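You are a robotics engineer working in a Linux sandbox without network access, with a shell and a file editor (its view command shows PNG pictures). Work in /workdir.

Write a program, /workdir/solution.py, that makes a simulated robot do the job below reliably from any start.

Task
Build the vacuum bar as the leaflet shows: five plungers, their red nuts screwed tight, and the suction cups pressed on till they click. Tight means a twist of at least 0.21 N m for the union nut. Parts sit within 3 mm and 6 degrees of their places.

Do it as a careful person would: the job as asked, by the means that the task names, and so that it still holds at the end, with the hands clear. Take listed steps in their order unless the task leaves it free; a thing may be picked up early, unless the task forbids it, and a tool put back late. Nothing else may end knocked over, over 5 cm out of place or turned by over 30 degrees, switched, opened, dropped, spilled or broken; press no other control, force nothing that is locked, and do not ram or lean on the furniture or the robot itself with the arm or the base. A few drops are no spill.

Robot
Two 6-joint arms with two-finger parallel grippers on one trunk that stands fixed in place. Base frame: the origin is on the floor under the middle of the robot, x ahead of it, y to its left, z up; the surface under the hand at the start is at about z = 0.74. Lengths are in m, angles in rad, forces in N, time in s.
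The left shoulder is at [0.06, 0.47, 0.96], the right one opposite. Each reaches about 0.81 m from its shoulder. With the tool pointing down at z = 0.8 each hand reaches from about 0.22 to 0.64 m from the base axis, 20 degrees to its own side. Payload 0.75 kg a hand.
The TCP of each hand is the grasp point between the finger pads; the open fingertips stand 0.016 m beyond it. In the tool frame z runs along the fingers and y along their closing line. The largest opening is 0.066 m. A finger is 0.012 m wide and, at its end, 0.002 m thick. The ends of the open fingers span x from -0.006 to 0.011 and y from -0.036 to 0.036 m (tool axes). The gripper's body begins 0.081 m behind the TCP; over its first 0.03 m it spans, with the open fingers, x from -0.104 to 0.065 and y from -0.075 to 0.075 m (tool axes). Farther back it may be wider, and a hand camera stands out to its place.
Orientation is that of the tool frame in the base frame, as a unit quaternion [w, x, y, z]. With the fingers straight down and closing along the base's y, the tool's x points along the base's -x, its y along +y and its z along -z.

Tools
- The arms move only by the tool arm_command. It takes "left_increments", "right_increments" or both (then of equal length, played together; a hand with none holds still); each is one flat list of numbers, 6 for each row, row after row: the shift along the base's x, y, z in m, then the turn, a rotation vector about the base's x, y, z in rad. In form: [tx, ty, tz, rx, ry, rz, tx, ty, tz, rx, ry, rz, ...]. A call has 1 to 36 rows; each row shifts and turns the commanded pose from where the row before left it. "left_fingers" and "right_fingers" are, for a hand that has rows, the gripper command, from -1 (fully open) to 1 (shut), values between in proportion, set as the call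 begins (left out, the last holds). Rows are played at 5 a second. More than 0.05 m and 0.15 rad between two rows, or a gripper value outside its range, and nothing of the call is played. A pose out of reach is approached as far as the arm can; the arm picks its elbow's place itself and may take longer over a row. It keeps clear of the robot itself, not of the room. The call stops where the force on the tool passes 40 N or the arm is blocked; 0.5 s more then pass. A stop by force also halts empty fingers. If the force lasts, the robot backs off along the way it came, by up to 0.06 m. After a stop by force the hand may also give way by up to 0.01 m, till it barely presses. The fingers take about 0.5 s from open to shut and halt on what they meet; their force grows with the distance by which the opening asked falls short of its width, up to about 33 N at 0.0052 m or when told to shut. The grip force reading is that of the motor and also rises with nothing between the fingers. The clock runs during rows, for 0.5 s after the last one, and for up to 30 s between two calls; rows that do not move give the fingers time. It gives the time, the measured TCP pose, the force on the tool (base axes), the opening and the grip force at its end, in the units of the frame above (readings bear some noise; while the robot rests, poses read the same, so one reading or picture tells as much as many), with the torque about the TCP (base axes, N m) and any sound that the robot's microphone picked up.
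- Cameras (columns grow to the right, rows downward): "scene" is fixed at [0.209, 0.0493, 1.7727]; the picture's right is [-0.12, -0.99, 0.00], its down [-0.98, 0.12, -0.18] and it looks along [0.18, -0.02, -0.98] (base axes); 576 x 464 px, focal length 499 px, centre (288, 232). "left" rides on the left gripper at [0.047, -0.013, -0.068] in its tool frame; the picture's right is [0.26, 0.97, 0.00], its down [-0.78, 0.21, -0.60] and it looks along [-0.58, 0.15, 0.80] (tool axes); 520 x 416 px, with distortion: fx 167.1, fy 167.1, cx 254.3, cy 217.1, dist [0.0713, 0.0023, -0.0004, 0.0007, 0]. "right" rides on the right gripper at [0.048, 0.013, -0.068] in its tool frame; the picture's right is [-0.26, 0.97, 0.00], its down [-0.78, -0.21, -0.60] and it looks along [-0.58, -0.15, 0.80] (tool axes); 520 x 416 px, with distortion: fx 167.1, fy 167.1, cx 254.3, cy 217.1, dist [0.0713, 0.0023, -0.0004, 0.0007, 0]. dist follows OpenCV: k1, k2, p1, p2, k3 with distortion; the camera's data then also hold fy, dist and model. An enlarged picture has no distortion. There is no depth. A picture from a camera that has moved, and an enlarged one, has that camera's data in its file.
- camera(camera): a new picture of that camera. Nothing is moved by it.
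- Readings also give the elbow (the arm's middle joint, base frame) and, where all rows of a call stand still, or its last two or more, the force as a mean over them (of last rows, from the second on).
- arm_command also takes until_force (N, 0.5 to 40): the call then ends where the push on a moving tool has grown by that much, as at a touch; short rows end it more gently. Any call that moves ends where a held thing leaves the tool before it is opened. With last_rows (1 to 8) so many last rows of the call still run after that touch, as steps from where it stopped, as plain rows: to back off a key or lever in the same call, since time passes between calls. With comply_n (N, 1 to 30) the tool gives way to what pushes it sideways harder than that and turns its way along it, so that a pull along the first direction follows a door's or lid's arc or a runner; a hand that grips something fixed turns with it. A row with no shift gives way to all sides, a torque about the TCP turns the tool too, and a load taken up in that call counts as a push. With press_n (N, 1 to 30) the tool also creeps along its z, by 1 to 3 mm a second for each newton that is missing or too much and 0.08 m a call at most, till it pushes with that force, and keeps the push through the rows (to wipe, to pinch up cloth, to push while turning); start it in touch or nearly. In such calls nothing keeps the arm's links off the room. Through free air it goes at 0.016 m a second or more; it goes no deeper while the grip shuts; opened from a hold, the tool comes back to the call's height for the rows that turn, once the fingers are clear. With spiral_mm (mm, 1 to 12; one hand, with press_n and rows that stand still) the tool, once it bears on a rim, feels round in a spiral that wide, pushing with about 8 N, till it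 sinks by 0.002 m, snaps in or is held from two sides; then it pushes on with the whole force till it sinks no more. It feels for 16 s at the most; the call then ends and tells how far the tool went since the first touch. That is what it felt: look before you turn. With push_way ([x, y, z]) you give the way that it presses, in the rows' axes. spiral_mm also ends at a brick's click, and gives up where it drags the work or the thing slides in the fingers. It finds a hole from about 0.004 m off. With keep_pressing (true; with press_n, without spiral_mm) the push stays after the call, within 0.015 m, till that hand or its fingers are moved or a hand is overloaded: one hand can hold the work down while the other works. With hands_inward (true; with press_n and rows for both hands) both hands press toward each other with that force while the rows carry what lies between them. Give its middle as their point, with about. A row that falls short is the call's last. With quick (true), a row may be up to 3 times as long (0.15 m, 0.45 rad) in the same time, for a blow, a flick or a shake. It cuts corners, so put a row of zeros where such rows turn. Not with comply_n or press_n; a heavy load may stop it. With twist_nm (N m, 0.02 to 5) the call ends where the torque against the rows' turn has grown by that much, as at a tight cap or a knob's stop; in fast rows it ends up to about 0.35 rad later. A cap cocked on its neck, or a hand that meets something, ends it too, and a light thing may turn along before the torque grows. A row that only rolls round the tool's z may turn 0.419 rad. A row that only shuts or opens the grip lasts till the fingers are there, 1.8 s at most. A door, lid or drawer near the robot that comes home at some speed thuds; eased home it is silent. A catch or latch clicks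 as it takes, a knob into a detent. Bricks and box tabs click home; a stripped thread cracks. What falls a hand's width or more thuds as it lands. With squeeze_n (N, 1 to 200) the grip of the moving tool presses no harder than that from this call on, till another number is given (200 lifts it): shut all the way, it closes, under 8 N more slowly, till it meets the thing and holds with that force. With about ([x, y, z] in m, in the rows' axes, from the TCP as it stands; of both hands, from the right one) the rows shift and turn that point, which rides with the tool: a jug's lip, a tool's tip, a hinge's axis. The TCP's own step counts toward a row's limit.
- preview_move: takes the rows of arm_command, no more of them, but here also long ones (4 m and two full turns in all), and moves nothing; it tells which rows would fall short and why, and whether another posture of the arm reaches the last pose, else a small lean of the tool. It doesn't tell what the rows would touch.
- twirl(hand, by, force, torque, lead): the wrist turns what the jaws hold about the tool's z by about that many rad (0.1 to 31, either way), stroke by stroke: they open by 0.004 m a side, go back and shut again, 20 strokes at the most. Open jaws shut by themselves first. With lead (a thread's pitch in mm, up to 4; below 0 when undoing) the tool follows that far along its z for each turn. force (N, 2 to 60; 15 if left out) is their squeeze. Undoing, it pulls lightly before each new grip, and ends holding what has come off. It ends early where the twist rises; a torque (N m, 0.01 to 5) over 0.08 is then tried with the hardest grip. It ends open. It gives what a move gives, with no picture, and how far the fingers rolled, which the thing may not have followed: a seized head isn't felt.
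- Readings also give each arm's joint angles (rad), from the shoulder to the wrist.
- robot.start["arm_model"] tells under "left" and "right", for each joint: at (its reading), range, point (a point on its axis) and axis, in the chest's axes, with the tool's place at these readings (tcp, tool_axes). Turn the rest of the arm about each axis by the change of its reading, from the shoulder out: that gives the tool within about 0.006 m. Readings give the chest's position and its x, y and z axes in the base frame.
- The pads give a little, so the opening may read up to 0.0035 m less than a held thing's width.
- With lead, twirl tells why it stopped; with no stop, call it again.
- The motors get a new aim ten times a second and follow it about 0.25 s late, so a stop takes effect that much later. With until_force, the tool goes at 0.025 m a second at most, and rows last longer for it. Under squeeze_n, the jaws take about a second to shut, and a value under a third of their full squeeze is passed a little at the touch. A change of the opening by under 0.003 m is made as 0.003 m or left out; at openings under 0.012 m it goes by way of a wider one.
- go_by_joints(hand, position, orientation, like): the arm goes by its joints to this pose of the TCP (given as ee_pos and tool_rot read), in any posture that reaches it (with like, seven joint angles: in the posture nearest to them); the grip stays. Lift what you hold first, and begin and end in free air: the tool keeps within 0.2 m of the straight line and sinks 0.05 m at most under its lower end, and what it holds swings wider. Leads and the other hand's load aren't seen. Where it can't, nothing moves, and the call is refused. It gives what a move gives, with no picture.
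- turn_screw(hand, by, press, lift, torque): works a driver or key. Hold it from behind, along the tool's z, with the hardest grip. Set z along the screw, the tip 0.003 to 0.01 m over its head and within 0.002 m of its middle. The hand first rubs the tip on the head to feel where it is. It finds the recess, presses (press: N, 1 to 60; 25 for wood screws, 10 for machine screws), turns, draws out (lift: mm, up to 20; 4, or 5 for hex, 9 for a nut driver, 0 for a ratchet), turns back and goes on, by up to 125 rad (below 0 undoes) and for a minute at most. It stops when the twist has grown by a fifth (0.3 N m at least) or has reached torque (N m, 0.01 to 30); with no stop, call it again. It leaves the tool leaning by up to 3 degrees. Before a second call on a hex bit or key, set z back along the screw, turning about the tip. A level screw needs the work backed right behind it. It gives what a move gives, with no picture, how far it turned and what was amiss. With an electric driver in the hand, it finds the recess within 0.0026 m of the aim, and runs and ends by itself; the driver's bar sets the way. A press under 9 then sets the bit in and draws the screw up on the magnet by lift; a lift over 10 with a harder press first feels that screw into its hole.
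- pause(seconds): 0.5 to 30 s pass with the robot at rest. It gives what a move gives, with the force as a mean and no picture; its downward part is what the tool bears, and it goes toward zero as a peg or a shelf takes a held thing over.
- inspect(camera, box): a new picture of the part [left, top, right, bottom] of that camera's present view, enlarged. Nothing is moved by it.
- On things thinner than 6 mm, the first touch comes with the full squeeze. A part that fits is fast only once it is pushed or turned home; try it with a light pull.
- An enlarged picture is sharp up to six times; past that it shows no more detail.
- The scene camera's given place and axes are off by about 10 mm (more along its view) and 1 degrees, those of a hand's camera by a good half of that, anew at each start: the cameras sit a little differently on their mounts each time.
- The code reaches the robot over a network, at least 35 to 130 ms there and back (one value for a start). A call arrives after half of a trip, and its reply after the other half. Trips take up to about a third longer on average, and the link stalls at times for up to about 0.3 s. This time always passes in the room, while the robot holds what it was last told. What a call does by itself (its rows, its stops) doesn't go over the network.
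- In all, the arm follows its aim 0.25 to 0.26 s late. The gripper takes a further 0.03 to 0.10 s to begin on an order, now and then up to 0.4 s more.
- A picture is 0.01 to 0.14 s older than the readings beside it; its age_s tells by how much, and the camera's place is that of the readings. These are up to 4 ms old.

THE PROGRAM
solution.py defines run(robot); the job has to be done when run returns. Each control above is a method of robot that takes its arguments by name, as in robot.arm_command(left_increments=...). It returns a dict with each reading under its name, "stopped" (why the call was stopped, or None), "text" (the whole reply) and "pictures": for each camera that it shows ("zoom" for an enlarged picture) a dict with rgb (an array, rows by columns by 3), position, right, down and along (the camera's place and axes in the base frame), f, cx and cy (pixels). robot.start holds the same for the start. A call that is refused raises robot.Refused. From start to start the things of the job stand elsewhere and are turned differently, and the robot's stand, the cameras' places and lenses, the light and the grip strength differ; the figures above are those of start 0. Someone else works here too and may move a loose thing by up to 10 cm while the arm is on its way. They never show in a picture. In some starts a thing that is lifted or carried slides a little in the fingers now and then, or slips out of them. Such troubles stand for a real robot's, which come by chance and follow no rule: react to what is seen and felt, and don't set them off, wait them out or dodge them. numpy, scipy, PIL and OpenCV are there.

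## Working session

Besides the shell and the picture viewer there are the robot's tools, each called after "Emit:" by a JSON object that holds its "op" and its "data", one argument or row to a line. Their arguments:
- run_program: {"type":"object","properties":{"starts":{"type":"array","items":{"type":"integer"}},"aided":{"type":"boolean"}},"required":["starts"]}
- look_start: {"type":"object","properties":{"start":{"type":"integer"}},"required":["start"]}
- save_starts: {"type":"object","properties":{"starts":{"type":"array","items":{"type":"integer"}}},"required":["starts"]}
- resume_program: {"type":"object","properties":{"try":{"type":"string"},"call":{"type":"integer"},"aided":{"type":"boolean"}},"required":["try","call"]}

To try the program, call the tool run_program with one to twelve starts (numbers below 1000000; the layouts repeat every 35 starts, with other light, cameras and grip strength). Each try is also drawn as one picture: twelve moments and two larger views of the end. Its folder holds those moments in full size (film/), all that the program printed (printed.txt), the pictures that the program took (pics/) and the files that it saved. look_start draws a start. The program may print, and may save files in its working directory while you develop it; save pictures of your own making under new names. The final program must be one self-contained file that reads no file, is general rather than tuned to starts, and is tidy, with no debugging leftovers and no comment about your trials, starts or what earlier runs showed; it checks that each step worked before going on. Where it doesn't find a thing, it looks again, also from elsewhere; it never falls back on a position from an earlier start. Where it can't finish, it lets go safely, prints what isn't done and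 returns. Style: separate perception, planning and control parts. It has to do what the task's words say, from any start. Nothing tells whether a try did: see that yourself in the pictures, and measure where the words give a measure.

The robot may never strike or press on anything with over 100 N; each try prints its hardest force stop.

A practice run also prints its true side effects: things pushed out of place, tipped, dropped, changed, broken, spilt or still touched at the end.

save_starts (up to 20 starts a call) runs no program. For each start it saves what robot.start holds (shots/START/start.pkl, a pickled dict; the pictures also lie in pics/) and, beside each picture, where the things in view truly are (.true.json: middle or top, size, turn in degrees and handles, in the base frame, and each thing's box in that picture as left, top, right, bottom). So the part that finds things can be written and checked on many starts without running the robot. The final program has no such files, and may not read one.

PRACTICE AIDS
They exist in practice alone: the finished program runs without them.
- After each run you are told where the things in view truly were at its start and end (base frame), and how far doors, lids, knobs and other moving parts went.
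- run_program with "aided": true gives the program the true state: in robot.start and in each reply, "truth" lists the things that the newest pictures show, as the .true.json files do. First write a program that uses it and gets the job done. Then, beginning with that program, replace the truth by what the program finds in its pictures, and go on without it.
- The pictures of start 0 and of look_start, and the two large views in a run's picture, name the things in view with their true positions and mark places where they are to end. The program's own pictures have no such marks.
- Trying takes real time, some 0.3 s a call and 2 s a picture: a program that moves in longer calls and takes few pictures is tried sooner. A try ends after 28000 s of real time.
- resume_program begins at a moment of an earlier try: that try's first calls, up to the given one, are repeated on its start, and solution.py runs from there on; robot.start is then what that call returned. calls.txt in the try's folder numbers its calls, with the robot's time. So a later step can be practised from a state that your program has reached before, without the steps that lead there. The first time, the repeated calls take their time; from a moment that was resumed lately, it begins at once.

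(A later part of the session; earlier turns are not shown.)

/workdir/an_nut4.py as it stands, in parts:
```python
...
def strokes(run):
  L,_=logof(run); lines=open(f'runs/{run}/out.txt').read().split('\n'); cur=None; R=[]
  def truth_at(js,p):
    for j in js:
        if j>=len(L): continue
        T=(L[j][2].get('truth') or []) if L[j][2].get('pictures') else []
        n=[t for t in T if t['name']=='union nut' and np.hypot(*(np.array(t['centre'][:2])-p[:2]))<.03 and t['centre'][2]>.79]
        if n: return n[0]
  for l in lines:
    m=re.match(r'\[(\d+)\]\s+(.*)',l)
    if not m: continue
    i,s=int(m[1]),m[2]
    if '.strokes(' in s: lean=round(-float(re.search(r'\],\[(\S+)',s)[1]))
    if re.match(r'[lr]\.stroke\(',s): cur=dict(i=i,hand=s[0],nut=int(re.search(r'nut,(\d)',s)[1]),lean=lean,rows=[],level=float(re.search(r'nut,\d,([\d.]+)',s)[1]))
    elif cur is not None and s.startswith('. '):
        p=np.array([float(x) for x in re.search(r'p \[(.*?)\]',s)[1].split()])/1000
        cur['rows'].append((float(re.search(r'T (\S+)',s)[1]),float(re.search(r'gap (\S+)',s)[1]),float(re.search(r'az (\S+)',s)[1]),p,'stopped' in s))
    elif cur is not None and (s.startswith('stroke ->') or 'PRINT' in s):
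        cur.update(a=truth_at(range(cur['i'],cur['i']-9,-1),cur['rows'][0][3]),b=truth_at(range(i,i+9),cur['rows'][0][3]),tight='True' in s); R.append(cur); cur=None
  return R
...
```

```bash
cd /workdir && ./lg 019_start2 160 229 140 | head -120
```

```text
[160] . r t204 n6 p [525.8 -151.1 893.7] e [-2.0 0.3 0.3] az 135 F [0.4 0.5 -5.2] T -0.02 gap 28.5 
[160] CHECKPOINT t 204 [0, 1, 1, 1, 1]
[160] .next_move(plunger,(Stack(0,0))) -> (right,0.1745,Part(plunger),Fit(plunger,0,1.9)) 
[160] r.pick(Part(plunger),0.1745)
[161] . r t208 n7 p [424.0 10.7 893.5] e [0.1 1.8 -0.3] az 145 F [0.3 0.4 1.6] T -0.03 gap 28.5 
[163] r.scan() -> None nnnpccncncc bar [520.5 -80.9 95.9] True off [-0.7 -0.3 0.7 1.7 -0.9 3.3] tz 738.5
[164] sight Part(plunger) True 0.61/1.00 rel [0.9 -0.7 -155.4] chg [-0.8 0.5 0.1]
[165] . r t210 n5 p [427.1 9.0 798.3] e [0.4 -2.0 0.8] az 145 F [2.0 4.0 2.5] T -0.01 gap 28.5 
[166] sight Part(plunger) True 0.61/1.00 rel [-1.3 1.1 -59.1] chg [0.6 0.2 0.7]
[167] . r t212 n3 p [426.2 9.7 781.7] e [0.3 -0.9 0.2] az 145 F [-2.1 -3.8 2.3] T 0.01 gap 28.5 
[168] . r t213 n3 p [426.5 10.4 781.2] az 145 F [2.6 3.9 4.6] T 0.03 gap 10.5 squeeze_n=200
[169] . r t216 n11 p [426.3 10.1 929.8] e [-0.4 -0.0 -1.4] az 145 F [-10.3 -14.5 -4.2] T 0.00 gap 10.5 
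[170] r.sight_held() -> True pinch [0.9 -0.1 -0.2] axis [9.9 0.4] sq 0.00 tilt [-0.5 -0.1] 0.68/0.84
[170] r.fit(Stack(0,0))
[171] . r t220 n14 p [536.3 -219.5 892.7] e [0.9 0.2 0.3] az 124 F [1.1 0.5 3.1] T -0.04 gap 10.5 
[172] r.sight_held(.,(Stack(0,0))) -> True pinch [0.8 -0.1 -0.0] axis [9.9 0.3] sq 0.00 tilt [-0.1 -0.2] 0.64/0.84
[172] sight Stack(0,0) True 0.60/1.00 rel [-1.1 -1.0 -106.1] chg [0.3 0.2 0.2]
[172] r.line_up(Stack(0,0),.)
[173] . r t222 n5 p [536.4 -219.6 862.3] e [1.0 0.1 1.7] az 125 F [0.5 0.0 3.5] T -0.02 gap 10.5 
[174] r.sight_held(.,(Stack(0,0))) -> True pinch [0.8 -0.1 -0.1] axis [9.9 0.3] sq 0.00 tilt [0.1 0.0] 0.69/0.84
[174] sight Stack(0,0) True 0.57/0.85 rel [-1.5 -1.6 -76.1] chg [-0.1 -0.6 -0.3]
[175] . r t224 n2 p [535.5 -219.6 852.5] e [0.2 0.6 1.0] az 125 F [1.1 1.3 3.9] T 0.03 gap 10.5 
[176] r.sight_held(.,(Stack(0,0))) -> True pinch [0.9 -0.1 -0.2] axis [9.8 0.3] sq 0.00 tilt [0.1 -0.1] 0.69/0.84
[176] sight Stack(0,0) True 0.56/0.80 rel [-1.1 -1.0 -66.4] chg [-0.6 0.1 -0.4]
[176] line_up -> True 
[176] r.lower_plunger(Fit(plunger,0,1.9),.)
[177] . r t226 n7 p [535.2 -220.2 837.3] e [-0.4 -0.0 -2.1] az 125 F [-0.7 -1.1 2.2] T 0.04 gap 10.5 
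[178] . r t227 n2 p [535.7 -220.1 832.2] e [0.1 -0.1 0.9] az 125 F [1.5 1.5 6.7] T 0.03 gap 10.5 
[178] lower_plunger -> True 
[178] r.leave(Fit(plunger,0,1.9))
[179] . r t228 n1 p [535.0 -220.1 832.1] e [-0.6 0.4 -0.1] az 125 F [4.8 2.8 -0.4] T 0.04 gap 10.5 
[180] . r t229 n3 p [535.3 -220.3 832.2] az 125 F [-0.4 0.7 -0.5] T -0.04 gap 28.5 squeeze_n=200
[181] sight Stack(0,1) True 0.68/1.00 rel [-0.7 0.3 -45.5] chg [-0.2 0.6 0.2]
[182] . r t232 n6 p [534.4 -220.7 892.7] e [-0.9 0.1 -1.3] az 126 F [0.4 1.0 -4.6] T 0.03 gap 28.5 
[182] CHECKPOINT t 232 [1, 1, 1, 1, 1]
[182] .next_move(nut,(Stack(0,1),Stack(1,1),Stack(2,1),Stack(3,1),Stack(4,1))) -> (right,0.3491,Part(nut),Fit(nut,3,12.0)) 
[182] r.pick(Part(nut),0.3491)
[183] . r t235 n6 p [655.9 -333.9 894.7] e [-0.7 -3.6 0.1] az 105 F [-10.1 -2.5 -0.2] T 0.02 gap 45.6 
[185] r.scan() -> None nnnccncncc bar [520.8 -80.8 95.7] True off [-0.8 -0.2 0.5 1.7 -0.9 3.3] tz 738.5
[186] sight Part(nut) True 0.59/1.00 rel [0.0 3.8 -156.1] chg [-0.1 -0.1 -0.1]
[187] . r t239 n7 p [655.7 -326.1 763.6] e [0.8 4.0 2.1] az 105 F [2.1 0.6 3.5] T 0.04 gap 45.6 
[188] sight Part(nut) True 0.69/1.00 rel [0.0 -4.1 -25.1] chg [-0.2 -0.0 -0.1]
[189] . r t240 n3 p [656.1 -328.8 746.4] e [0.6 1.3 0.8] az 105 F [-5.9 -0.6 3.2] T 0.07 gap 45.6 
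[190] . r t242 n3 p [656.6 -329.6 746.3] az 105 F [-12.4 -4.0 3.9] T -0.08 gap 28.8 squeeze_n=200
[191] . r t244 n11 p [655.9 -330.3 892.9] e [-0.8 -0.5 -3.4] az 104 F [0.8 0.7 -5.8] T 0.03 gap 28.8 
[192] r.sight_held() -> True pinch [1.2 -0.0 -0.0] axis [20.3 0.1] sq 0.00 tilt [0.5 0.3] 0.71/0.78
[192] r.fit(Stack(3,1))
[193] . r t248 n12 p [515.2 -10.1 900.2] e [0.5 -0.4 1.5] az 140 F [-11.6 -11.2 -1.0] T 0.04 gap 28.8 
[194] r.sight_held(.,(Stack(3,1))) -> True pinch [1.2 -0.1 -0.1] axis [20.7 0.1] sq 0.00 tilt [0.3 0.2] 0.77/0.78
[194] sight Stack(3,1) True 0.59/1.00 rel [-1.1 -0.6 -113.5] chg [0.3 0.4 0.1]
[194] r.line_up(Stack(3,1),.)
[195] . r t250 n6 p [514.4 -12.3 860.4] e [-1.9 -1.3 -6.3] az 140 F [0.0 0.7 0.4] T -0.00 gap 28.8 
[196] r.sight_held(.,(Stack(3,1))) -> True pinch [1.1 -0.1 0.2] axis [20.3 0.1] sq 0.00 tilt [0.0 0.1] 0.75/0.79
[196] sight Stack(3,1) True 0.57/0.67 rel [-1.0 1.1 -74.7] chg [-0.7 -0.3 -0.9]
[197] . r t251 n1 p [515.5 -9.4 859.4] e [1.4 -0.3 1.6] az 140 F [-12.4 -12.5 -1.0] T -0.01 gap 28.8 
[198] r.sight_held(.,(Stack(3,1))) -> True pinch [1.2 -0.0 0.0] axis [20.6 -0.0] sq 0.00 tilt [0.2 0.0] 0.76/0.79
[198] sight Stack(3,1) True 0.57/0.71 rel [-1.9 -1.7 -73.2] chg [-0.2 -0.2 -0.4]
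[198] line_up -> True 
[198] r.lower_nut(Fit(nut,3,12.0),.)
[199] . r t254 n6 p [513.4 -10.4 841.6] e [-0.8 0.5 0.9] az 140 F [4.4 4.6 2.4] T 0.07 gap 28.8 
[200] r.sight_held(.,(Stack(3,1))) -> True pinch [1.3 -0.1 -0.2] axis [20.8 0.0] sq 0.00 tilt [-0.1 0.1] 0.78/0.74
[200] sight Stack(3,1) True 0.50/0.67 rel [0.8 -1.2 -54.8] chg [0.5 -0.5 0.2]
[201] . r t256 n7 p [517.1 -8.6 834.7] e [2.9 -0.7 7.1] az 140 F [5.0 6.5 4.6] T 0.02 gap 28.5 
[201] lower_nut -> False 
[201] r.line_up(Stack(3,1),.)
[202] . r t258 n5 p [515.4 -10.6 866.6] e [0.3 -0.9 -0.1] az 140 F [5.6 4.6 -3.6] T -0.02 gap 27.9 
[203] r.sight_held(.,(Stack(3,1))) -> True pinch [2.2 -0.1 -1.8] axis [31.5 0.4] sq 0.00 tilt [6.5 8.5] 0.82/0.75
[203] sight Stack(3,1) True 0.60/0.87 rel [-2.3 -1.1 -80.3] chg [-0.7 -0.5 -0.3]
[204] . r t260 n3 p [513.4 -10.3 847.4] e [-1.8 0.5 -9.5] az 140 F [5.4 6.6 -0.8] T 0.03 gap 27.9 
[205] r.sight_held(.,(Stack(3,1))) -> True pinch [2.2 -0.0 -1.8] axis [31.6 0.3] sq 0.00 tilt [0.5 0.4] 0.82/0.75
[205] sight Stack(3,1) True 0.58/0.56 rel [-0.1 -1.9 -61.3] chg [0.1 -0.6 -0.5]
[205] line_up -> True 
[205] r.lower_nut(Fit(nut,3,12.0),.)
[206] . r t261 n3 p [515.7 -9.4 844.4] e [0.6 -0.2 4.4] az 140 F [-0.9 -1.4 2.5] T 0.08 gap 27.9 
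[206] lower_nut -> False 
[206] r.line_up(Stack(3,1),.)
[207] . r t263 n4 p [515.8 -9.7 869.0] e [0.5 -0.6 3.0] az 140 F [1.3 0.4 -5.0] T -0.04 gap 27.9 
[208] r.sight_held(.,(Stack(3,1))) -> True pinch [2.2 -0.0 -1.8] axis [31.6 0.3] sq 0.00 tilt [-0.3 -0.2] 0.83/0.75
[208] sight Stack(3,1) True 0.59/1.00 rel [-2.5 -1.3 -82.2] chg [0.1 0.9 0.2]
[209] . r t264 n2 p [516.7 -8.2 861.6] e [1.6 -0.6 4.6] az 140 F [0.6 -0.3 3.6] T 0.07 gap 27.9 
[210] r.sight_held(.,(Stack(3,1))) -> True pinch [2.3 -0.1 -1.8] axis [31.6 0.3] sq 0.00 tilt [-0.2 -0.3] 0.83/0.75
[210] sight Stack(3,1) True 0.62/0.88 rel [-3.6 -3.3 -75.3] chg [-0.3 -0.3 -0.3]
[210] line_up -> True 
[210] r.lower_nut(Fit(nut,3,12.0),.)
[211] . r t267 n7 p [515.4 -9.2 843.6] e [0.3 -0.5 3.6] az 140 F [1.7 1.0 3.1] T 0.00 gap 27.9 
[211] lower_nut -> False 
[211] r.line_up(Stack(3,1),.)
[212] . r t268 n4 p [513.4 -10.1 865.5] e [-1.8 0.4 -0.5] az 140 F [0.7 0.5 -5.0] T -0.05 gap 27.9 
[213] r.sight_held(.,(Stack(3,1))) -> True pinch [2.3 -0.0 -1.9] axis [31.8 0.3] sq 0.00 tilt [0.3 0.3] 0.82/0.74
[213] sight Stack(3,1) True 0.61/0.89 rel [0.1 -1.8 -78.9] chg [0.4 -0.6 -0.1]
[214] . r t270 n2 p [515.8 -8.4 860.8] e [1.1 0.6 3.9] az 140 F [1.8 2.0 3.0] T 0.01 gap 27.9 
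[215] r.sight_held(.,(Stack(3,1))) -> True pinch [2.3 -0.0 -1.9] axis [31.7 0.3] sq 0.00 tilt [-0.3 -0.2] 0.82/0.75
[215] sight Stack(3,1) True 0.64/0.84 rel [-3.0 -3.1 -74.4] chg [-0.7 0.4 -0.2]
[215] line_up -> True 
[215] r.lower_nut(Fit(nut,3,12.0),.)
[216] . r t272 n7 p [515.2 -9.0 840.9] e [0.3 0.1 1.0] az 140 F [1.6 1.3 3.6] T 0.01 gap 27.9 
[217] r.sight_held(.,(Stack(3,1))) -> True pinch [2.4 -0.0 -2.0] axis [31.7 0.4] sq 0.00 tilt [-0.3 -0.1] 0.84/0.75
[217] sight Stack(3,1) True 0.60/0.64 rel [-2.1 -2.8 -54.5] chg [-0.1 -0.2 -0.1]
[218] . r t275 n8 p [517.1 -5.8 837.6] e [4.0 1.0 10.7] az 140 F [1.0 2.7 9.7] T 0.03 gap 27.9 
[218] lower_nut -> False 
[218] r.line_up(Stack(3,1),.)
[219] . r t277 n5 p [514.5 -10.5 865.3] e [-1.1 -0.5 -0.6] az 140 F [1.6 0.6 -5.6] T -0.05 gap 27.9 
[220] r.sight_held(.,(Stack(3,1))) -> True pinch [2.3 -0.1 -1.8] axis [32.0 0.3] sq 0.00 tilt [0.2 0.2] 0.83/0.74
[220] sight Stack(3,1) True 0.65/0.87 rel [-0.6 -0.7 -78.4] chg [0.9 0.6 0.2]
[221] . r t278 n2 p [516.3 -6.7 856.5] e [2.1 1.1 -0.4] az 140 F [-2.8 -2.2 1.0] T 0.07 gap 27.9 
[222] r.sight_held(.,(Stack(3,1))) -> True pinch [2.3 -0.1 -1.9] axis [32.1 0.3] sq 0.00 tilt [-0.1 -0.4] 0.82/0.74
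[222] sight Stack(3,1) True 0.55/0.74 rel [-2.0 -4.0 -69.2] chg [0.5 0.5 0.7]
[222] line_up -> True 
[222] r.lower_nut(Fit(nut,3,12.0),.)
[223] . r t280 n5 p [515.6 -6.8 843.6] e [1.0 1.6 3.7] az 140 F [1.5 2.3 3.5] T 0.01 gap 27.9 
[223] lower_nut -> False 
[223] r.line_up(Stack(3,1),.)
[224] . r t282 n4 p [516.2 -9.4 865.5] e [-0.3 -0.6 -0.4] az 140 F [1.3 1.2 -5.2] T 0.10 gap 27.9 
[225] r.sight_held(.,(Stack(3,1))) -> True pinch [2.2 -0.0 -1.8] axis [32.1 0.3] sq 0.00 tilt [0.0 0.1] 0.83/0.74
[225] sight Stack(3,1) True 0.61/0.93 rel [-2.6 -1.8 -79.1] chg [-0.6 -0.2 -0.1]
[226] . r t283 n2 p [516.1 -8.3 860.4] e [0.9 -0.0 3.5] az 140 F [1.7 1.6 3.3] T -0.04 gap 27.9 
[227] r.sight_held(.,(Stack(3,1))) -> True pinch [2.3 -0.1 -1.9] axis [32.1 0.3] sq 0.00 tilt [-0.3 -0.1] 0.83/0.74
[227] sight Stack(3,1) True 0.55/0.80 rel [-2.0 -2.6 -73.1] chg [0.4 0.3 0.7]
[227] line_up -> True 
[227] r.lower_nut(Fit(nut,3,12.0),.)
```

```bash
cd /workdir && ./lg 019_start6 331 340 150; echo ...; ./lg 019_start6 487 495 150; echo ======; ./lg 019_start8 812 822 150; echo =====; ./lg 019_start13 520 531 150
```

```text
[331] . l t423 n3 p [302.5 -21.1 746.2] e [-0.1 -0.3 0.6] az 25 F [0.8 -2.3 3.5] T 0.02 gap 43.9 
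[332] . l t424 n3 p [302.6 -21.5 746.5] az 25 F [-4.5 8.0 4.6] T 0.00 gap 28.1 squeeze_n=200
[333] . l t427 n11 p [302.4 -20.7 894.6] e [-0.8 0.1 -1.9] az 25 F [-0.5 -1.2 -4.8] T -0.05 gap 28.1 
[334] l.sight_held() -> True pinch [-0.4 0.2 -0.1] axis [0.3 0.1] sq 0.00 tilt [0.2 -0.1] 0.71/0.83
[334] l.fit(Stack(2,1))
[335] . l t430 n8 p [423.5 83.7 896.4] e [1.8 2.7 -1.8] az 35 F [10.7 -11.2 0.0] T 0.06 gap 28.1 
[336] l.sight_held(.,(Stack(2,1))) -> True pinch [-0.3 0.2 -0.2] axis [-0.1 0.4] sq 0.00 tilt [-0.0 0.4] 0.68/0.83
[336] sight Stack(2,1) True 0.56/0.99 rel [-2.0 -1.4 -109.6] chg [0.9 -0.7 0.2]
[336] l.line_up(Stack(2,1),.)
[337] . l t431 n5 p [420.6 82.6 866.0] e [-0.1 -0.5 -0.2] az 35 F [0.7 -2.1 2.8] T 0.03 gap 28.1 
[338] l.sight_held(.,(Stack(2,1))) -> True pinch [-0.4 0.2 -0.0] axis [-0.1 0.3] sq 0.00 tilt [-0.1 0.0] 0.69/0.83
[338] sight Stack(2,1) False 0.33/0.55 rel [0.8 0.1 -79.3] chg [0.0 0.0 0.0]
[339] . l t433 n2 p [420.8 82.5 857.1] e [0.1 -0.5 -0.2] az 35 F [1.1 -1.9 2.9] T 0.02 gap 28.1 
[340] l.sight_held(.,(Stack(2,1))) -> True pinch [-0.4 0.2 -0.0] axis [0.6 0.1] sq 0.00 tilt [0.1 -0.7] 0.70/0.83
[340] sight Stack(2,1) False 0.36/0.48 rel [0.7 0.3 -70.5] chg [0.0 0.0 0.0]
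[340] PRINT Going on after: lost sight of the socket
[340] l.get_clear()
...
[487] . l t638 n3 p [320.5 148.3 745.2] az -25 F [0.2 -1.9 7.4] T -0.04 gap 28.8 squeeze_n=200
[488] . l t640 n10 p [318.9 148.5 895.2] e [-1.1 -1.2 0.1] az -25 F [-0.1 0.4 -5.3] T -0.04 gap 28.8 
[489] l.sight_held() -> True pinch [-0.2 0.2 -1.0] axis [-0.1 -0.3] sq 0.00 tilt [0.2 0.3] 0.70/0.85
[489] l.fit(Stack(3,1))
[490] . l t644 n13 p [413.3 156.8 895.6] e [-1.3 0.2 -2.0] az 50 F [-5.9 5.1 -1.6] T 0.02 gap 28.8 
[491] l.sight_held(.,(Stack(3,1))) -> True pinch [-0.2 0.2 -0.9] axis [-0.1 -0.3] sq 0.00 tilt [0.2 -0.3] 0.68/0.85
[491] sight Stack(3,1) True 0.49/0.91 rel [0.8 -0.8 -109.0] chg [-0.4 0.2 -0.2]
[491] l.line_up(Stack(3,1),.)
[492] . l t646 n5 p [414.2 155.0 867.2] e [0.6 -0.4 1.6] az 50 F [1.5 -1.7 3.5] T -0.03 gap 28.8 
[493] l.sight_held(.,(Stack(3,1))) -> True pinch [-0.2 0.3 -0.8] axis [-0.2 -0.4] sq 0.00 tilt [-0.1 0.1] 0.69/0.85
[493] sight Stack(3,1) False 0.37/0.58 rel [0.1 0.8 -80.4] chg [0.0 0.0 0.0]
[494] . l t647 n2 p [414.7 154.6 857.2] e [1.3 -0.4 0.5] az 50 F [1.3 -0.5 2.9] T -0.02 gap 28.8 
[495] l.sight_held(.,(Stack(3,1))) -> True pinch [-0.2 0.2 -0.9] axis [-0.5 -0.1] sq 0.00 tilt [-0.3 0.6] 0.70/0.85
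[495] sight Stack(3,1) False 0.36/0.56 rel [-0.3 1.2 -70.4] chg [0.0 0.0 0.0]
[495] PRINT Going on after: lost sight of the socket
[495] l.get_clear()
======
[812] . l t1207 n6 p [311.2 -93.8 752.2] az -31 F [-0.1 0.8 2.9] T -0.01 gap 24.6 squeeze_n=12
[813] . l t1209 n10 p [310.8 -94.2 898.8] e [0.1 -0.5 1.1] az -31 F [4.2 -5.7 -3.9] T 0.02 gap 24.6 
[814] l.sight_held() -> True pinch [0.1 0.4 1.1] axis [-24.2 -2.7] sq 0.11 tilt [26.3 47.8] 0.75/0.77
[814] l.fit(Stack(4,2))
[815] . l t1216 n28 p [466.0 163.4 912.8] e [2.8 0.8 4.7] az 110 F [-4.3 2.7 -3.2] T -0.04 gap 24.6 
[816] l.sight_held(.,(Stack(4,2))) -> True pinch [0.0 0.5 1.3] axis [-24.5 -3.5] sq 0.11 tilt [-0.7 -0.6] 0.79/0.77
[816] sight Stack(4,2) False 0.48/0.12 rel [-3.4 0.8 -124.4] chg [0.0 0.0 0.0]
[818] l.scan() -> None cc bar [469.5 23.3 92.8] True off [1.0 -0.4 0.5 -2.4 0.0 -1.5] tz 740.5
[819] . l t1219 n1 p [464.4 163.1 904.9] e [0.8 0.5 -3.5] az 115 F [15.1 -8.5 -0.6] T 0.02 gap 24.6 
[820] l.sight_held(.,(Stack(4,2))) -> True pinch [-0.1 0.5 1.4] axis [-24.8 -3.5] sq 0.11 tilt [-0.1 -0.6] 0.79/0.77
[820] sight Stack(4,2) False 0.53/0.11 rel [-1.6 0.0 -116.4] chg [0.0 0.0 0.0]
[822] l.scan() -> None cc bar [469.6 23.2 92.7] True off [1.0 -0.5 0.5 -2.4 0.0 -1.5] tz 740.5
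[822] PRINT Going on after: the bar isn't where it was
[822] l.get_clear()
=====
[520] . l t693 n2 p [360.9 265.5 745.3] e [-0.1 -0.2 -0.8] az 55 F [-1.6 1.1 3.2] T 0.05 gap 46.1 
[521] . l t694 n3 p [361.4 265.3 744.9] az 55 F [-3.1 2.6 5.6] T 0.04 gap 29.2 squeeze_n=200
[522] . l t697 n10 p [361.0 264.8 897.1] e [-0.0 -0.6 2.2] az 55 F [0.7 -0.2 -4.9] T 0.06 gap 29.2 
[523] l.sight_held() -> True pinch [0.3 0.1 -0.8] axis [-0.2 -0.4] sq 0.00 tilt [-0.4 -0.4] 0.68/0.83
[523] l.fit(Stack(3,1))
[524] . l t701 n17 p [513.3 180.5 896.1] e [-0.3 0.2 -1.8] az 55 F [-10.8 6.8 -1.7] T 0.01 gap 29.2 
[525] l.sight_held(.,(Stack(3,1))) -> True pinch [0.3 0.1 -0.7] axis [-0.3 -0.1] sq 0.00 tilt [0.5 -0.0] 0.67/0.83
[525] sight Stack(3,1) False 0.35/0.91 rel [-0.0 -0.0 -109.1] chg [0.0 0.0 0.0]
[527] l.scan() -> None nccccc bar [511.6 110.5 88.6] True off [-1.2 0.8 -1.0 1.4 -2.3 -0.5] tz 739.0
[528] . l t703 n1 p [514.7 180.5 896.7] e [0.9 1.0 -1.3] az 50 F [11.1 -7.3 -1.6] T 0.04 gap 29.2 
[529] l.sight_held(.,(Stack(3,1))) -> True pinch [0.3 0.1 -0.7] axis [-0.1 -0.2] sq 0.00 tilt [0.2 -0.1] 0.67/0.83
[529] sight Stack(3,1) False 0.34/0.96 rel [-1.4 -0.1 -109.7] chg [0.0 0.0 0.0]
[531] l.scan() -> None nccccc bar [511.4 110.6 88.7] True off [-1.2 0.8 -1.0 1.4 -2.3 -0.4] tz 739.0
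[531] PRINT Going on after: the bar isn't where it was
[531] l.get_clear()
```

```bash
cd /workdir && cat mont.py | head -20; ls runs/019_start6/fit_0338* runs/019_start6/fit_0340* runs/019_start6/fit_0493* runs/019_start13/fit_0525* runs/019_start13/fit_0529* runs/019_start8/fit_0816*; cat src/e_fit.py
```

```text
import sys, cv2, numpy as np
def mont(files, out, cols=2, scale=1.0, label=True):
    ims=[cv2.imread(f) if isinstance(f,str) else f for f in files]
    ims=[cv2.resize(i,None,fx=scale,fy=scale,interpolation=cv2.INTER_CUBIC if scale>1 else cv2.INTER_AREA) for i in ims]
    h=max(i.shape[0] for i in ims); w=max(i.shape[1] for i in ims)
    rows=(len(ims)+cols-1)//cols
    M=np.zeros((rows*h,cols*w,3),np.uint8)
    for k,i in enumerate(ims):
        r,c=divmod(k,cols); M[r*h:r*h+i.shape[0],c*w:c*w+i.shape[1]]=i
        if label and isinstance(files[k],str):
            cv2.putText(M,'/'.join(files[k].split('/')[-3:]).replace('pics/',''),(c*w+3,r*h+12),cv2.FONT_HERSHEY_SIMPLEX,0.4,(0,255,255),1)
    cv2.imwrite(out,M)
if __name__=='__main__':
    mont(sys.argv[4:],sys.argv[1],int(sys.argv[2]),float(sys.argv[3]))
runs/019_start13/fit_0525_0352.jpg
runs/019_start13/fit_0525_0353.jpg
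runs/019_start13/fit_0529_0356.jpg
runs/019_start13/fit_0529_0357.jpg
runs/019_start6/fit_0338_0225.jpg
runs/019_start6/fit_0338_0226.jpg
runs/019_start6/fit_0340_0227.jpg
runs/019_start6/fit_0340_0228.jpg
runs/019_start6/fit_0493_0300.jpg
runs/019_start6/fit_0493_0301.jpg
runs/019_start8/fit_0816_0488.jpg
runs/019_start8/fit_0816_0489.jpg
class Outline:
    """The edges of a body (given in the camera's frame) as they fall in a view."""

    def __init__(self, view, body, hidden=None):
        frame = body.frame
        self.pixel_size = length(body.mark) / view.f
        points, tangents = body.shape.outline(frame.into(np.zeros(3)), max(1.5 * self.pixel_size, 0.7 * MM))
        axes = (np.eye(3) - np.outer(body.squash, unit(body.squash))) @ frame.R
        points = frame.p + points @ axes.T
        pixels = view.project(points)
        along = unit(view.project(points + 1e-4 * tangents @ axes.T) - pixels)
        both = np.vstack([points, body.paint])
        shown = view.contains(view.project(both)) & (both[:, 2] > 0.01)
        if hidden is not None:
            shown &= ~hidden(both)
        keep, painted = np.split(shown, [len(points)])
        self.share = keep.mean()
        self.points, self.pixels = points[keep], pixels[keep]
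        self.normals = np.c_[along[:, 1], -along[:, 0]][keep]
        self.paint = view.project(body.paint)[painted]
        self.mask = getattr(view.colours, body.shape.colour) if body.shape.colour and painted.mean() > 0.4 else None

    def colour_response(self, shifts):
        """From 0 to 1, how far the body has its own colour at each of some shifts."""
        if self.mask is None:
            return np.full(len(shifts), 0.7)
        return np.minimum(View.sample(np.float32(self.mask), self.paint + shifts[:, None]).mean(1) / 0.5, 1)


class Fit:
    """A body fitted in the camera's frame, with the share of its outline that found an edge."""

    def __init__(self, view, body, score, share, information):
        self.body, self.score, self.share = body, score, share
        x, y, z = body.mark
        self.sighting = np.array([x / z, y / z, np.log(z)])
        sideways = np.hypot(0.25 / view.f, 0.15 * MM / z) / max(score * share / 0.5, 0.3)
        inverse = body.mark / (body.mark @ body.mark)
        depth = np.sqrt(inverse @ np.linalg.inv(information[:3, :3] + np.eye(3)) @ inverse)
        self.spread = np.array([sideways, sideways, np.hypot(0.006, 3 * depth)])


def edge_response(view, pixels, normals, shifts, blur):
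    """Mean strength of well-directed edges under an outline, for each of some shifts."""
    low = np.maximum(pixels.min(0) + shifts.min(0) - 4, 0).astype(int)
    high = np.minimum(pixels.max(0) + shifts.max(0) + 5, view.size).astype(int)
    patch = cv2.GaussianBlur(view.tone[low[1]:high[1], low[0]:high[0]], (0, 0), blur)
    gx, gy = (cv2.Sobel(patch, cv2.CV_32F, *order) * (1 + blur) / 8 for order in ((1, 0), (0, 1)))
    xx, yy, xy = (gx * gx).sum(-1), (gy * gy).sum(-1), (gx * gy).sum(-1)
    field = np.dstack([xx - yy, 2 * xy]) / (xx + yy + 12.0 ** 2)[..., None]
    doubled = np.c_[normals[:, 0] ** 2 - normals[:, 1] ** 2, 2 * normals[:, 0] * normals[:, 1]]
    values = view.sample(field, pixels[None] + shifts[:, None] - low)
    return np.einsum("spk,pk->s", values, doubled) / len(pixels)


def search_body(view, body, reach, hidden=None):
    """Moves a body across the line of sight to where its outline best meets edges.

    Returns how well it does so, and the body.
    """
    outline = Outline(view, body, hidden)
    if len(outline.points) < 12:
        return -np.inf, body
    stride = max(1.0, 0.45 * MM / outline.pixel_size)
    count = min(int(reach / outline.pixel_size / stride) + 1, 36)
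    shifts = np.mgrid[-count:count + 1, -count:count + 1].reshape(2, -1).T * stride
    shifts = shifts[np.hypot(*shifts.T) <= count * stride]
    thin = slice(None, None, len(outline.points) // 120 + 1)
    response = edge_response(view, outline.pixels[thin], outline.normals[thin], shifts, 0.6 * stride)
    response += 0.3 * outline.colour_response(shifts)
    ray = view.ray(view.project(body.mark) + shifts[response.argmax()])
    return response.max(), body.moved(ray * body.mark[2] / ray[2], body.axis)


def fit_body(view, body, depth_spread, lean_spread=0.0, hidden=None):
    """Draws a body's outline onto the edges of a view. None if too little of it shows."""
    shape, mark, axis = body.shape, body.mark, body.axis
    sight = unit(mark)
    prior = np.zeros((6, 6))
    prior[:3, :3] = np.outer(sight, sight) / depth_spread ** 2 + np.eye(3) / 0.02 ** 2
    prior[3:, 3:] = np.eye(3) / max(lean_spread, 1e-5) ** 2
    for reach in np.r_[np.geomspace(0.9 * MM, shape.slack, 5), shape.slack]:
        outline = Outline(view, body.moved(mark, axis), hidden)
        if len(outline.points) < 12:
            return None
        reach = max(reach / outline.pixel_size, 1.5)
        offset, strength = view.edges(outline.pixels, outline.normals, reach)
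        pull = np.stack([np.sum((view.project(outline.points + 1e-5 * way) - outline.pixels) * outline.normals, 1)
                         for way in np.eye(3)], 1) / 1e-5
        slopes = np.c_[pull, np.cross(outline.points - mark, pull)]
        trust = strength ** 2 / (strength ** 2 + 5.0 ** 2)
        gone = np.r_[mark - body.mark, rotvec(rot_between(body.axis, axis))]
        step = np.zeros(6)
        for scale in (1.5, 0.8, 0.6):
            weights = trust * robust_weights(offset - slopes @ step, scale * reach) / (0.8 * reach) ** 2
            information = slopes.T * weights @ slopes
            step = np.linalg.solve(information + prior, slopes.T @ (weights * offset) - prior @ gone)
        mark, axis = mark + step[:3], rot(step[3:]) @ axis
    score = np.mean(trust * robust_weights(offset - slopes @ step, 0.7 * reach))
    score *= (1 + outline.colour_response(np.zeros((1, 2)))[0]) / 2
    return Fit(view, body.moved(mark, axis), float(score), outline.share, information)


def locate(view, guesses, reach, depth_spread, lean_spread=0.0, hidden=None):
    """The best fit that grows from any of some guesses, or None."""
    steps = min(round(depth_spread / length(guesses[0].mark) / 0.03), 5)
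    found = []
    for guess in guesses:
        depths = [search_body(view, guess.moved(guess.mark * (1 + 0.03 * step), guess.axis), reach, hidden)
                  for step in range(-steps, steps + 1)]
        depths.sort(key=lambda pair: -pair[0])
        found += [(response - 0.3 * rank, body) for rank, (response, body) in enumerate(depths)]
    found.sort(key=lambda pair: -pair[0])
    fits = [fit_body(view, body, depth_spread, lean_spread, hidden) for _, body in found[:3 + 3 * (len(guesses) > 6)]]
    return max((fit for fit in fits if fit), key=lambda fit: fit.score, default=None)


def finger_corners(gap, side, back=35):
    """Corners of a finger's last stretch (back millimetres long) in the tool's frame."""
    corners = [(x, side * (y + gap / 2 / MM), 16 - depth)
               for depth in (0, back)
               for x in (-1.86 - 0.345 * depth, 8.01 + 0.204 * depth)
               for y in (0.03 + 0.092 * depth, 1.59 + 0.432 * depth)]
    return np.array(corners) * MM


def finger_shadow(mount, gap):
    """A test for the points (camera's frame) that lie behind the fingers."""
    hulls = []
    for side in (-1, 1):
        corners = mount.into(finger_corners(gap, side, back=55))
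        flat = corners[:, :2] / corners[:, 2:]
        hulls.append(flat[cv2.convexHull(flat.astype(np.float32), returnPoints=False).ravel()])

    def hidden(points):
        flat = points[:, :2] / np.maximum(points[:, 2:], 1e-4)
        result = np.zeros(len(points), bool)
        for hull in hulls:
            along = unit(np.roll(hull, -1, 0) - hull)
            outside = (flat[:, None] - hull) * np.c_[along[:, 1], -along[:, 0]]
            result |= outside.sum(-1).max(1) < 0.006
        return result

    return hidden


def bar_shadow(frame):
    """A test for the points that lie behind the bar, whose frame is given in the camera's."""
    eye, corners = frame.into(np.zeros(3)), np.array([[[-183, -20, 8]], [[183, 20, BAR_TOP / MM - 1.5]]]) * MM

    def hidden(points):
        local = frame.into(points)
        enter, leave = np.sort((corners - local) / (eye - local + 1e-12), axis=0)
        return np.maximum(enter.max(1), 0) < np.minimum(leave.min(1), 1)

    return hidden


def finger_outline(mount, gap):
    """Points and tangents along the outline of both fingertips, in the tool's frame."""
    points, tangents = [], []
    for side in (-1, 1):
        corners = finger_corners(gap, side)
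        seen = mount.into(corners)
        hull = cv2.convexHull((seen[:, :2] / seen[:, 2:]).astype(np.float32), returnPoints=False).ravel()
        for first, second in zip(hull, np.roll(hull, -1)):
            if min(first, second) < 4:
                edge = corners[second] - corners[first]
                count = int(np.sqrt(length(edge) / MM) * 2.2)
                points += [corners[first] + edge * (k + 0.7) / (count + 0.4) for k in range(count)]
                tangents += [unit(edge)] * count
    return np.array(points), np.array(tangents)


def fit_mount(shots, nominal, change):
    """The camera's true place on the hand, from (view, opening) pairs that show the fingers.

    Returns a score, the change from the nominal mount and its information matrix.
    """
    prior = np.diag(1 / np.r_[[7 * MM] * 3, [0.5 * DEG] * 3] ** 2)
    widest = min(view.f for view, _ in shots)
    for reach in (0.16, 0.12, 0.08, 0.05, 0.03, 0.02, 0.012, 0.008, 0.005, 0.005, 0.005):
        information, pull, scores = np.zeros((6, 6)), np.zeros(6), []
        mount = nominal.nudged(change)
        for view, gap in shots:
            if reach > 0.04 and view.f > widest:
                continue
            points, tangents = finger_outline(mount, gap)
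            pixels = view.project(mount.into(points))
            along = unit(view.project(mount.into(points + 1e-4 * tangents)) - pixels)
            normals = np.c_[along[:, 1], -along[:, 0]]
            span = max(reach * view.f, 1.5)
            offset, strength = view.edges(pixels, normals, span, rising=True)
            dark = view.sample(view.smooth, pixels + (offset[:, None] - 2.5) * normals).max(-1) < 95
            inside = view.contains(pixels, 3)
            weights = inside * dark * (strength > 6) * robust_weights(offset, 0.8 * span)
            slopes = np.stack([np.sum((view.project(nominal.nudged(change + 1e-5 * way).into(points)) - pixels)
                                      * normals, 1) for way in np.eye(6)], 1) / 1e-5
            information += slopes.T * weights @ slopes / (0.3 * span) ** 2
            pull += slopes.T @ (weights * offset) / (0.3 * span) ** 2
            scores.append(weights.sum() / max(inside.sum(), 1))
        change = change + np.linalg.solve(information + prior, pull - prior @ change)
    return min(scores), change, information
```

```bash
cd /workdir && python3 mont.py tmp/m1.png 4 1.0 runs/019_start13/fit_0525_0353.jpg runs/019_start13/fit_0529_0357.jpg runs/019_start6/fit_0338_0226.jpg runs/019_start6/fit_0340_0228.jpg runs/019_start6/fit_0493_0301.jpg runs/019_start8/fit_0816_0489.jpg runs/019_start8/fit_0816_0488.jpg runs/019_start15/fit_1031*.jpg; cat showpic.py; cat snap.py; cat rep.py
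```

```text
from rep import *
import mont
# showpic.py cols scale run:call ...
ims=[]; cache={}
for a in sys.argv[3:]:
    if ':' in a: run,a=a.split(':')
    if run not in cache: cache[run]=logof(run)[1]
    im=cv2.imread(cache[run][int(a)]); cv2.putText(im,a,(4,22),0,.8,(0,255,255),2); ims.append(im)
mont.mont(ims,'tmp/m.png',int(sys.argv[1]),float(sys.argv[2]))
# light snapshots of an Eye's situation, independent of the source version
import numpy as np
def snap(eye, kind, args, call):
    w, h = eye.world, eye.hand
    B = lambda b: b and (b.shape.name, b.foot.copy(), b.axis.copy(), b.squash.copy())
    def ref(t):
        if t in w.loose: return ('loose', w.loose.index(t))
        if t in w.stacks: return ('stack', t.number)
        return t if isinstance(t, float) else None
    return dict(version=5 if hasattr(w, 'BIAS') else 4, kind=kind, call=call, hand=h.name, reply={k: v for k, v in h.reply.items() if k.startswith(h.name)}, held=B(h.held), state=w.state.copy(), cover=w.cover.astype(np.float64).copy(),
                known=w.bar_known, loose=[(p.shape.name, p.slots.copy(), np.array(p.axis)) for p in w.loose], stacks=[[(f.shape.name, f.level, f.turned, f.fast) for f in s.parts] for s in w.stacks], args=[ref(a) for a in args])
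def revive(G, F, d, job=None):
    job = job or G['Job'](F); w = job.world; S = {s.name: s for s in G['ORDER']}
    w.state, w.cover, w.bar_known = d['state'].copy(), d['cover'].copy(), d['known']; w.bar_sure = w.bar_known
    w.loose = [G['Part'](S[n], s, a) for n, s, a in d['loose']]; w.floor_views = []
    if d.get('version', 4) == 4 and hasattr(G['World'], 'BIAS'):
        at = [12] * 6 + [36] * 6
        w.state = np.insert(w.state, at, 0); w.cover = np.insert(np.insert(w.cover, at, 0, 0), at, 0, 1)
        for p in w.loose: p.slots = p.slots + 12
    for s, parts in zip(w.stacks, d['stacks']):
        s.parts = []
        for n, level, turned, fast in parts:
            s.parts.append(s.bearing(S[n], level)); s.parts[-1].turned, s.parts[-1].fast = turned, fast
    k = job.workers[d['hand']]; k.hand.reply = d['reply']; k.hand.held = d['held'] and G['Body'](S[d['held'][0]], *d['held'][1:])
    args = [w.loose[a[1]] if isinstance(a, tuple) and a[0] == 'loose' else w.stacks[a[1]] if isinstance(a, tuple) else a for a in d['args']]
    return job, k, args

class Serve:
    class Refused(Exception): pass
    """A robot that serves one logged picture for any request."""
    def __init__(s, F): s.F = F; s.start = F.start; s.i = 0
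    def camera(s, **k): return s.F.reply(s.i)
    def inspect(s, **k):
        r = s.F.reply(s.i)
        if 'zoom' not in r['pictures']: raise StopIteration
        return r
def draw(G, view, bodies, hidden=None, size=400, text='', box=None, colours=((255,0,255),(0,255,255),(255,255,0))):
    import cv2
    px = [G['Outline'](view, b, hidden).pixels for b in bodies]; A = np.vstack(px)
    if not len(A): return np.zeros((size, size, 3), np.uint8)
    c = (A.min(0) + A.max(0)) / 2; r = (A.max(0) - A.min(0)).max() * 0.65 + 8
    s = size / 2 / r; M = np.array([[-s, 0, size / 2 + s * c[0]], [0, -s, size / 2 + s * c[1]]])
    im = cv2.warpAffine((255 * (view.rgb[..., ::-1] / 255.) ** 0.75).astype(np.uint8), M, (size, size), flags=cv2.INTER_CUBIC)
    for k, P in enumerate(px):
        for p in -P * s + M[:, 2]: cv2.circle(im, tuple(np.round(p * 16).astype(int)), 10, colours[k % len(colours)], -1, cv2.LINE_AA, 4)
    cv2.putText(im, text, (2, 12), 0, 0.42, (0, 255, 255), 1, cv2.LINE_AA)
    return im
# replay(run, srcdir) -> namespace; Fake robot that serves logged replies (pictures are re-cut if the zoom box differs)
import sys, glob, pickle, os, numpy as np, cv2
np.set_printoptions(precision=1, suppress=True, linewidth=220)
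class Stop(Exception): pass
def source(srcdir='src'):
    G = {'__name__': 'sol'}
    exec(compile(''.join(open(f).read() for f in sorted(glob.glob('/workdir/' + srcdir + '/[a-z]_*.py'))), 'sol', 'exec'), G); return G
def logof(run):
    L = []; f = open(f'/workdir/runs/{run}/log.pkl', 'rb')
    while True:
        try: L.append(pickle.load(f))
        except EOFError: break
    files = sorted([p for p in glob.glob(f'/workdir/runs/{run}/pics/*.png') if not os.path.basename(p).startswith('000')], key=lambda p: int(os.path.basename(p).split('_')[0]))
    return L, dict(zip([i for i, l in enumerate(L) if i and l[2].get('pictures')], files))
class Fake:
    class Refused(Exception): pass
    def __init__(s, run, upto=10**6):
        s.L, s.files = logof(run); s.start = s.L[0][2]; s.i = 0; s.upto = upto
    def reply(s, i):
        r = s.L[i][2]
        if r.get('pictures'): r = dict(r); r['pictures'] = {c: dict(p, rgb=cv2.imread(s.files[i])[..., ::-1]) for c, p in r['pictures'].items()}
        return r
    def __getattr__(s, name):
        def call(**kw):
            if s.i + 1 >= min(len(s.L), s.upto): raise Stop
            s.i += 1
            n, k, r = s.L[s.i]
            if n != name or (n == 'inspect' and np.abs(np.subtract(k['box'], kw['box'])).max() > 3): print('DIVERGED', s.i, n, name); raise Stop
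            return s.reply(s.i)
        return call
def upto(run, n, srcdir='tmp/src_v4'):
    G = source(srcdir); F = Fake(run, n + 1); job = G['Job'](F); G['print'] = lambda *a: None
    try: job.build()
    except Stop: pass
    return G, F, job
def truth(F, i, name=None):
    return [t for t in F.L[i][2].get('truth') or [] if name in (None, t['name'])][ WARN:0@0.015] global loadsave.cpp:275 findDecoder imread_('runs/019_start15/fit_1031*.jpg'): can't open/read file: check file path/integrity
Traceback (most recent call last):
  File "/workdir/mont.py", line 14, in <module>
    mont(sys.argv[4:],sys.argv[1],int(sys.argv[2]),float(sys.argv[3]))
    ~~~~^^^^^^^^^^^^^^^^^^^^^^^^^^^^^^^^^^^^^^^^^^^^^^^^^^^^^^^^^^^^^^
  File "/workdir/mont.py", line 4, in mont
    ims=[cv2.resize(i,None,fx=scale,fy=scale,interpolation=cv2.INTER_CUBIC if scale>1 else cv2.INTER_AREA) for i in ims]
         ~~~~~~~~~~^^^^^^^^^^^^^^^^^^^^^^^^^^^^^^^^^^^^^^^^^^^^^^^^^^^^^^^^^^^^^^^^^^^^^^^^^^^^^^^^^^^^^^^
cv2.error: OpenCV(4.12.0) /io/opencv/modules/imgproc/src/resize.cpp:4208: error: (-215:Assertion failed) !ssize.empty() in function 'resize'
```

View /workdir/tmp/m1.png

```text
The path /workdir/tmp/m1.png does not exist. Please provide a valid path.
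```

```bash
cd /workdir && python3 mont.py tmp/m1.png 4 1.0 runs/019_start13/fit_0525_0353.jpg runs/019_start13/fit_0529_0357.jpg runs/019_start6/fit_0338_0226.jpg runs/019_start6/fit_0340_0228.jpg runs/019_start6/fit_0493_0301.jpg runs/019_start8/fit_0816_0489.jpg runs/019_start8/fit_0816_0488.jpg; ./lg 019_start15 1022 1036 150; cat rec2.py
```

```text
[1022] . r t1352 n3 p [448.7 88.8 867.4] e [-1.9 -0.5 -5.4] az 145 F [0.2 0.6 -5.8] T -0.01 gap 26.5 
[1023] r.sight_held(.,(Stack(3,2))) -> False pinch [0.6 -0.2 -3.0] axis [43.1 1.3] sq 0.00 tilt [0.5 0.5] 0.43/0.75
[1023] sight Stack(3,2) True 0.62/1.00 rel [-0.5 -0.9 -79.7] chg [0.1 -0.5 -0.0]
[1024] . r t1356 n1 p [450.6 89.4 866.5] e [0.1 -1.5 2.8] az 145 F [2.6 1.3 3.3] T -0.11 gap 26.5 
[1025] r.sight_held(.,(Stack(3,2))) -> False pinch [0.6 -0.2 -3.0] axis [43.1 1.3] sq 0.00 tilt [-0.3 -0.0] 0.40/0.86
[1025] sight Stack(3,2) True 0.60/1.00 rel [-2.4 -1.3 -78.3] chg [0.1 0.1 0.4]
[1025] line_up -> True 
[1025] r.lower_cup(Fit(cup,3,51.5),.)
[1026] . r t1361 n9 p [449.0 91.9 858.7] e [1.2 1.2 4.4] az 145 F [-0.7 -1.7 5.8] T -0.07 gap 26.3 
[1027] . r t1362 n2 p [449.3 92.3 859.1] az 145 F [-1.0 -1.7 4.5] T 0.10 gap 26.0 squeeze_n=200
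[1027] r.stand_cup(Stack(3,2))
[1028] r.sight_held(.,(Stack(3,2))) -> False pinch [0.6 -0.2 -3.0] axis [43.1 1.3] sq 0.00 tilt [-0.2 -0.6] 0.37/0.71
[1028] sight Stack(3,2) True 0.65/0.85 rel [-1.7 -3.7 -71.1] chg [-0.5 0.5 0.3]
[1028] r.cup_on_tip(Stack(3,2),0.0587) -> False aside [0.5 1.7 58.8]
[1028] stand_cup -> False 
[1029] . r t1366 n1 p [450.7 91.8 859.8] e [0.5 -0.9 0.9] az 145 F [-1.9 -2.5 -1.3] T 0.11 gap 26.0 
[1030] . r t1367 n3 p [450.5 91.5 859.5] az 145 F [-1.3 -2.1 -0.5] T -0.06 gap 26.3 squeeze_n=12
[1030] lower_cup -> False 
[1030] r.line_up(Stack(3,2),.)
[1031] . r t1368 n2 p [448.1 90.8 871.2] e [-0.3 1.2 -1.5] az 145 F [1.5 1.2 -5.3] T -0.07 gap 26.3 
[1032] r.sight_held(.,(Stack(3,2))) -> False pinch [0.6 -0.2 -3.0] axis [43.1 1.3] sq 0.00 tilt [0.3 0.0] 0.37/0.76
[1032] sight Stack(3,2) True 0.59/1.00 rel [-0.4 -2.0 -83.0] chg [-0.3 0.7 0.5]
[1033] . r t1372 n2 p [446.9 91.4 865.8] e [-0.7 2.0 2.1] az 145 F [0.3 0.8 3.0] T -0.10 gap 26.0 
[1034] r.sight_held(.,(Stack(3,2))) -> False pinch [0.6 -0.2 -3.0] axis [43.1 1.3] sq 0.00 tilt [-0.4 -0.3] 0.37/0.74
[1034] sight Stack(3,2) True 0.59/1.00 rel [0.8 -3.4 -78.5] chg [-0.0 -0.7 -0.5]
[1034] line_up -> True 
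[1034] r.lower_cup(Fit(cup,3,51.5),.)
[1035] . r t1377 n10 p [451.1 89.2 857.8] e [0.3 -2.5 3.6] az 145 F [-0.9 -0.7 4.8] T 0.10 gap 26.0 
[1036] . r t1378 n2 p [451.2 89.5 858.1] az 145 F [-1.3 -2.2 5.0] T 0.15 gap 25.7 squeeze_n=200
[1036] r.stand_cup(Stack(3,2))
from rep import *
from snap import snap
for run in sys.argv[2:]:
    G = source(sys.argv[1]); F = Fake(run); OUT = []; Eye = G['Eye']; G['print'] = lambda *a: None
    def wrap(kind):
        f = getattr(Eye, kind)
        def g(self, *a, **k):
            d = snap(self, kind, a, F.i); n = F.i
            r = f(self, *a, **k); d['result'] = r; d['pic'] = n + 1 if F.i > n else n; OUT.append(d); return r
        setattr(Eye, kind, g)
    for kind in ('sight', 'sight_held', 'sight_top', 'scan'): wrap(kind)
    try: G['run'](F)
    except Stop: pass
    pickle.dump(OUT, open(f'tmp/snap_{run}.pkl', 'wb')); print(run, F.i, len(F.L), len(OUT), flush=True)
```

View /workdir/tmp/m1.png

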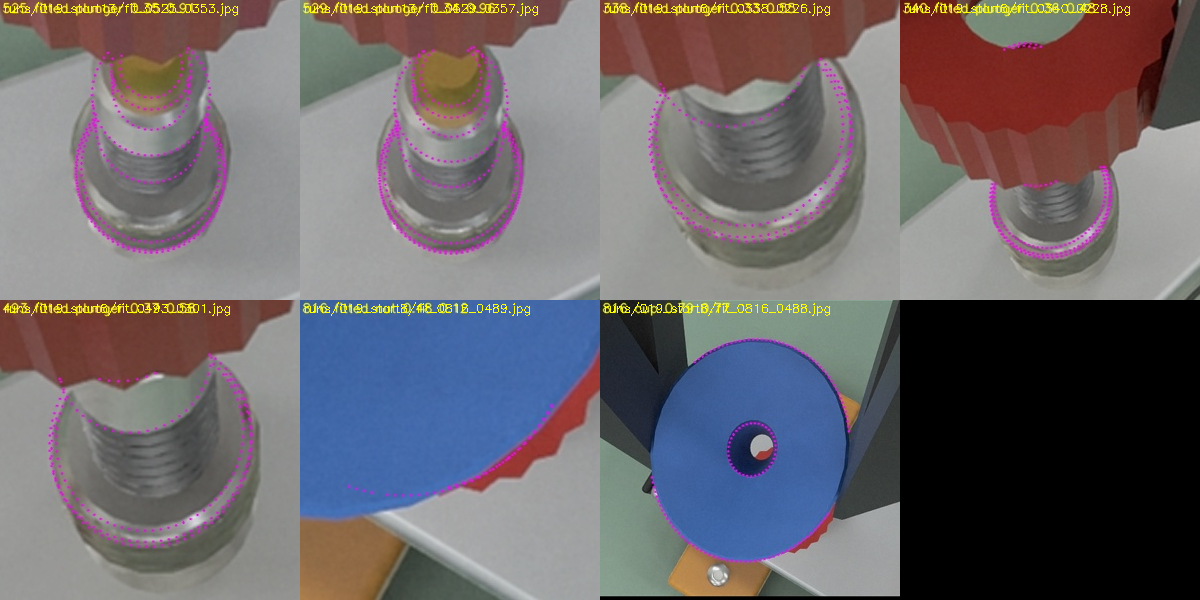

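```bash
cd /workdir && grep -H "sight .* False" runs/019_start*/out.txt | sed 's#runs/019_##; s#/out.txt##; s/  */ /g' | cut -c1-90 | awk '{print $1,$3,$5,$7,$8,$9}' | column -c 200 | head -70; echo; grep -H "sight_held.*False" runs/019_start*/out.txt | sed 's#runs/019_##; s#/out.txt##; s/  */ /g' | awk '{print $1,$NF}' | column -c 200;  grep -H "sight_top.*False" runs/019_start*/out.txt | sed 's#runs/019_##; s#/out.txt##; s/  */ /g' | cut -c1-150
```

```text
start15:[972] l.sight_top(Stack(4,3),0.0562) -> False Fit(cup,4,51.5) tilt 0.0 0.41/0.76 0.62/0.85 0.36/0.76 bar [445.6 19.2 86.9]
start6:[820] r.sight_top(Stack(3,3),0.0562) -> False Fit(cup,3,51.5) tilt 0.0 0.38/0.77 0.72/0.82 0.37/0.79 bar [408.5 86.7 91.8]bash: column: command not found
bash: column: command not found
```

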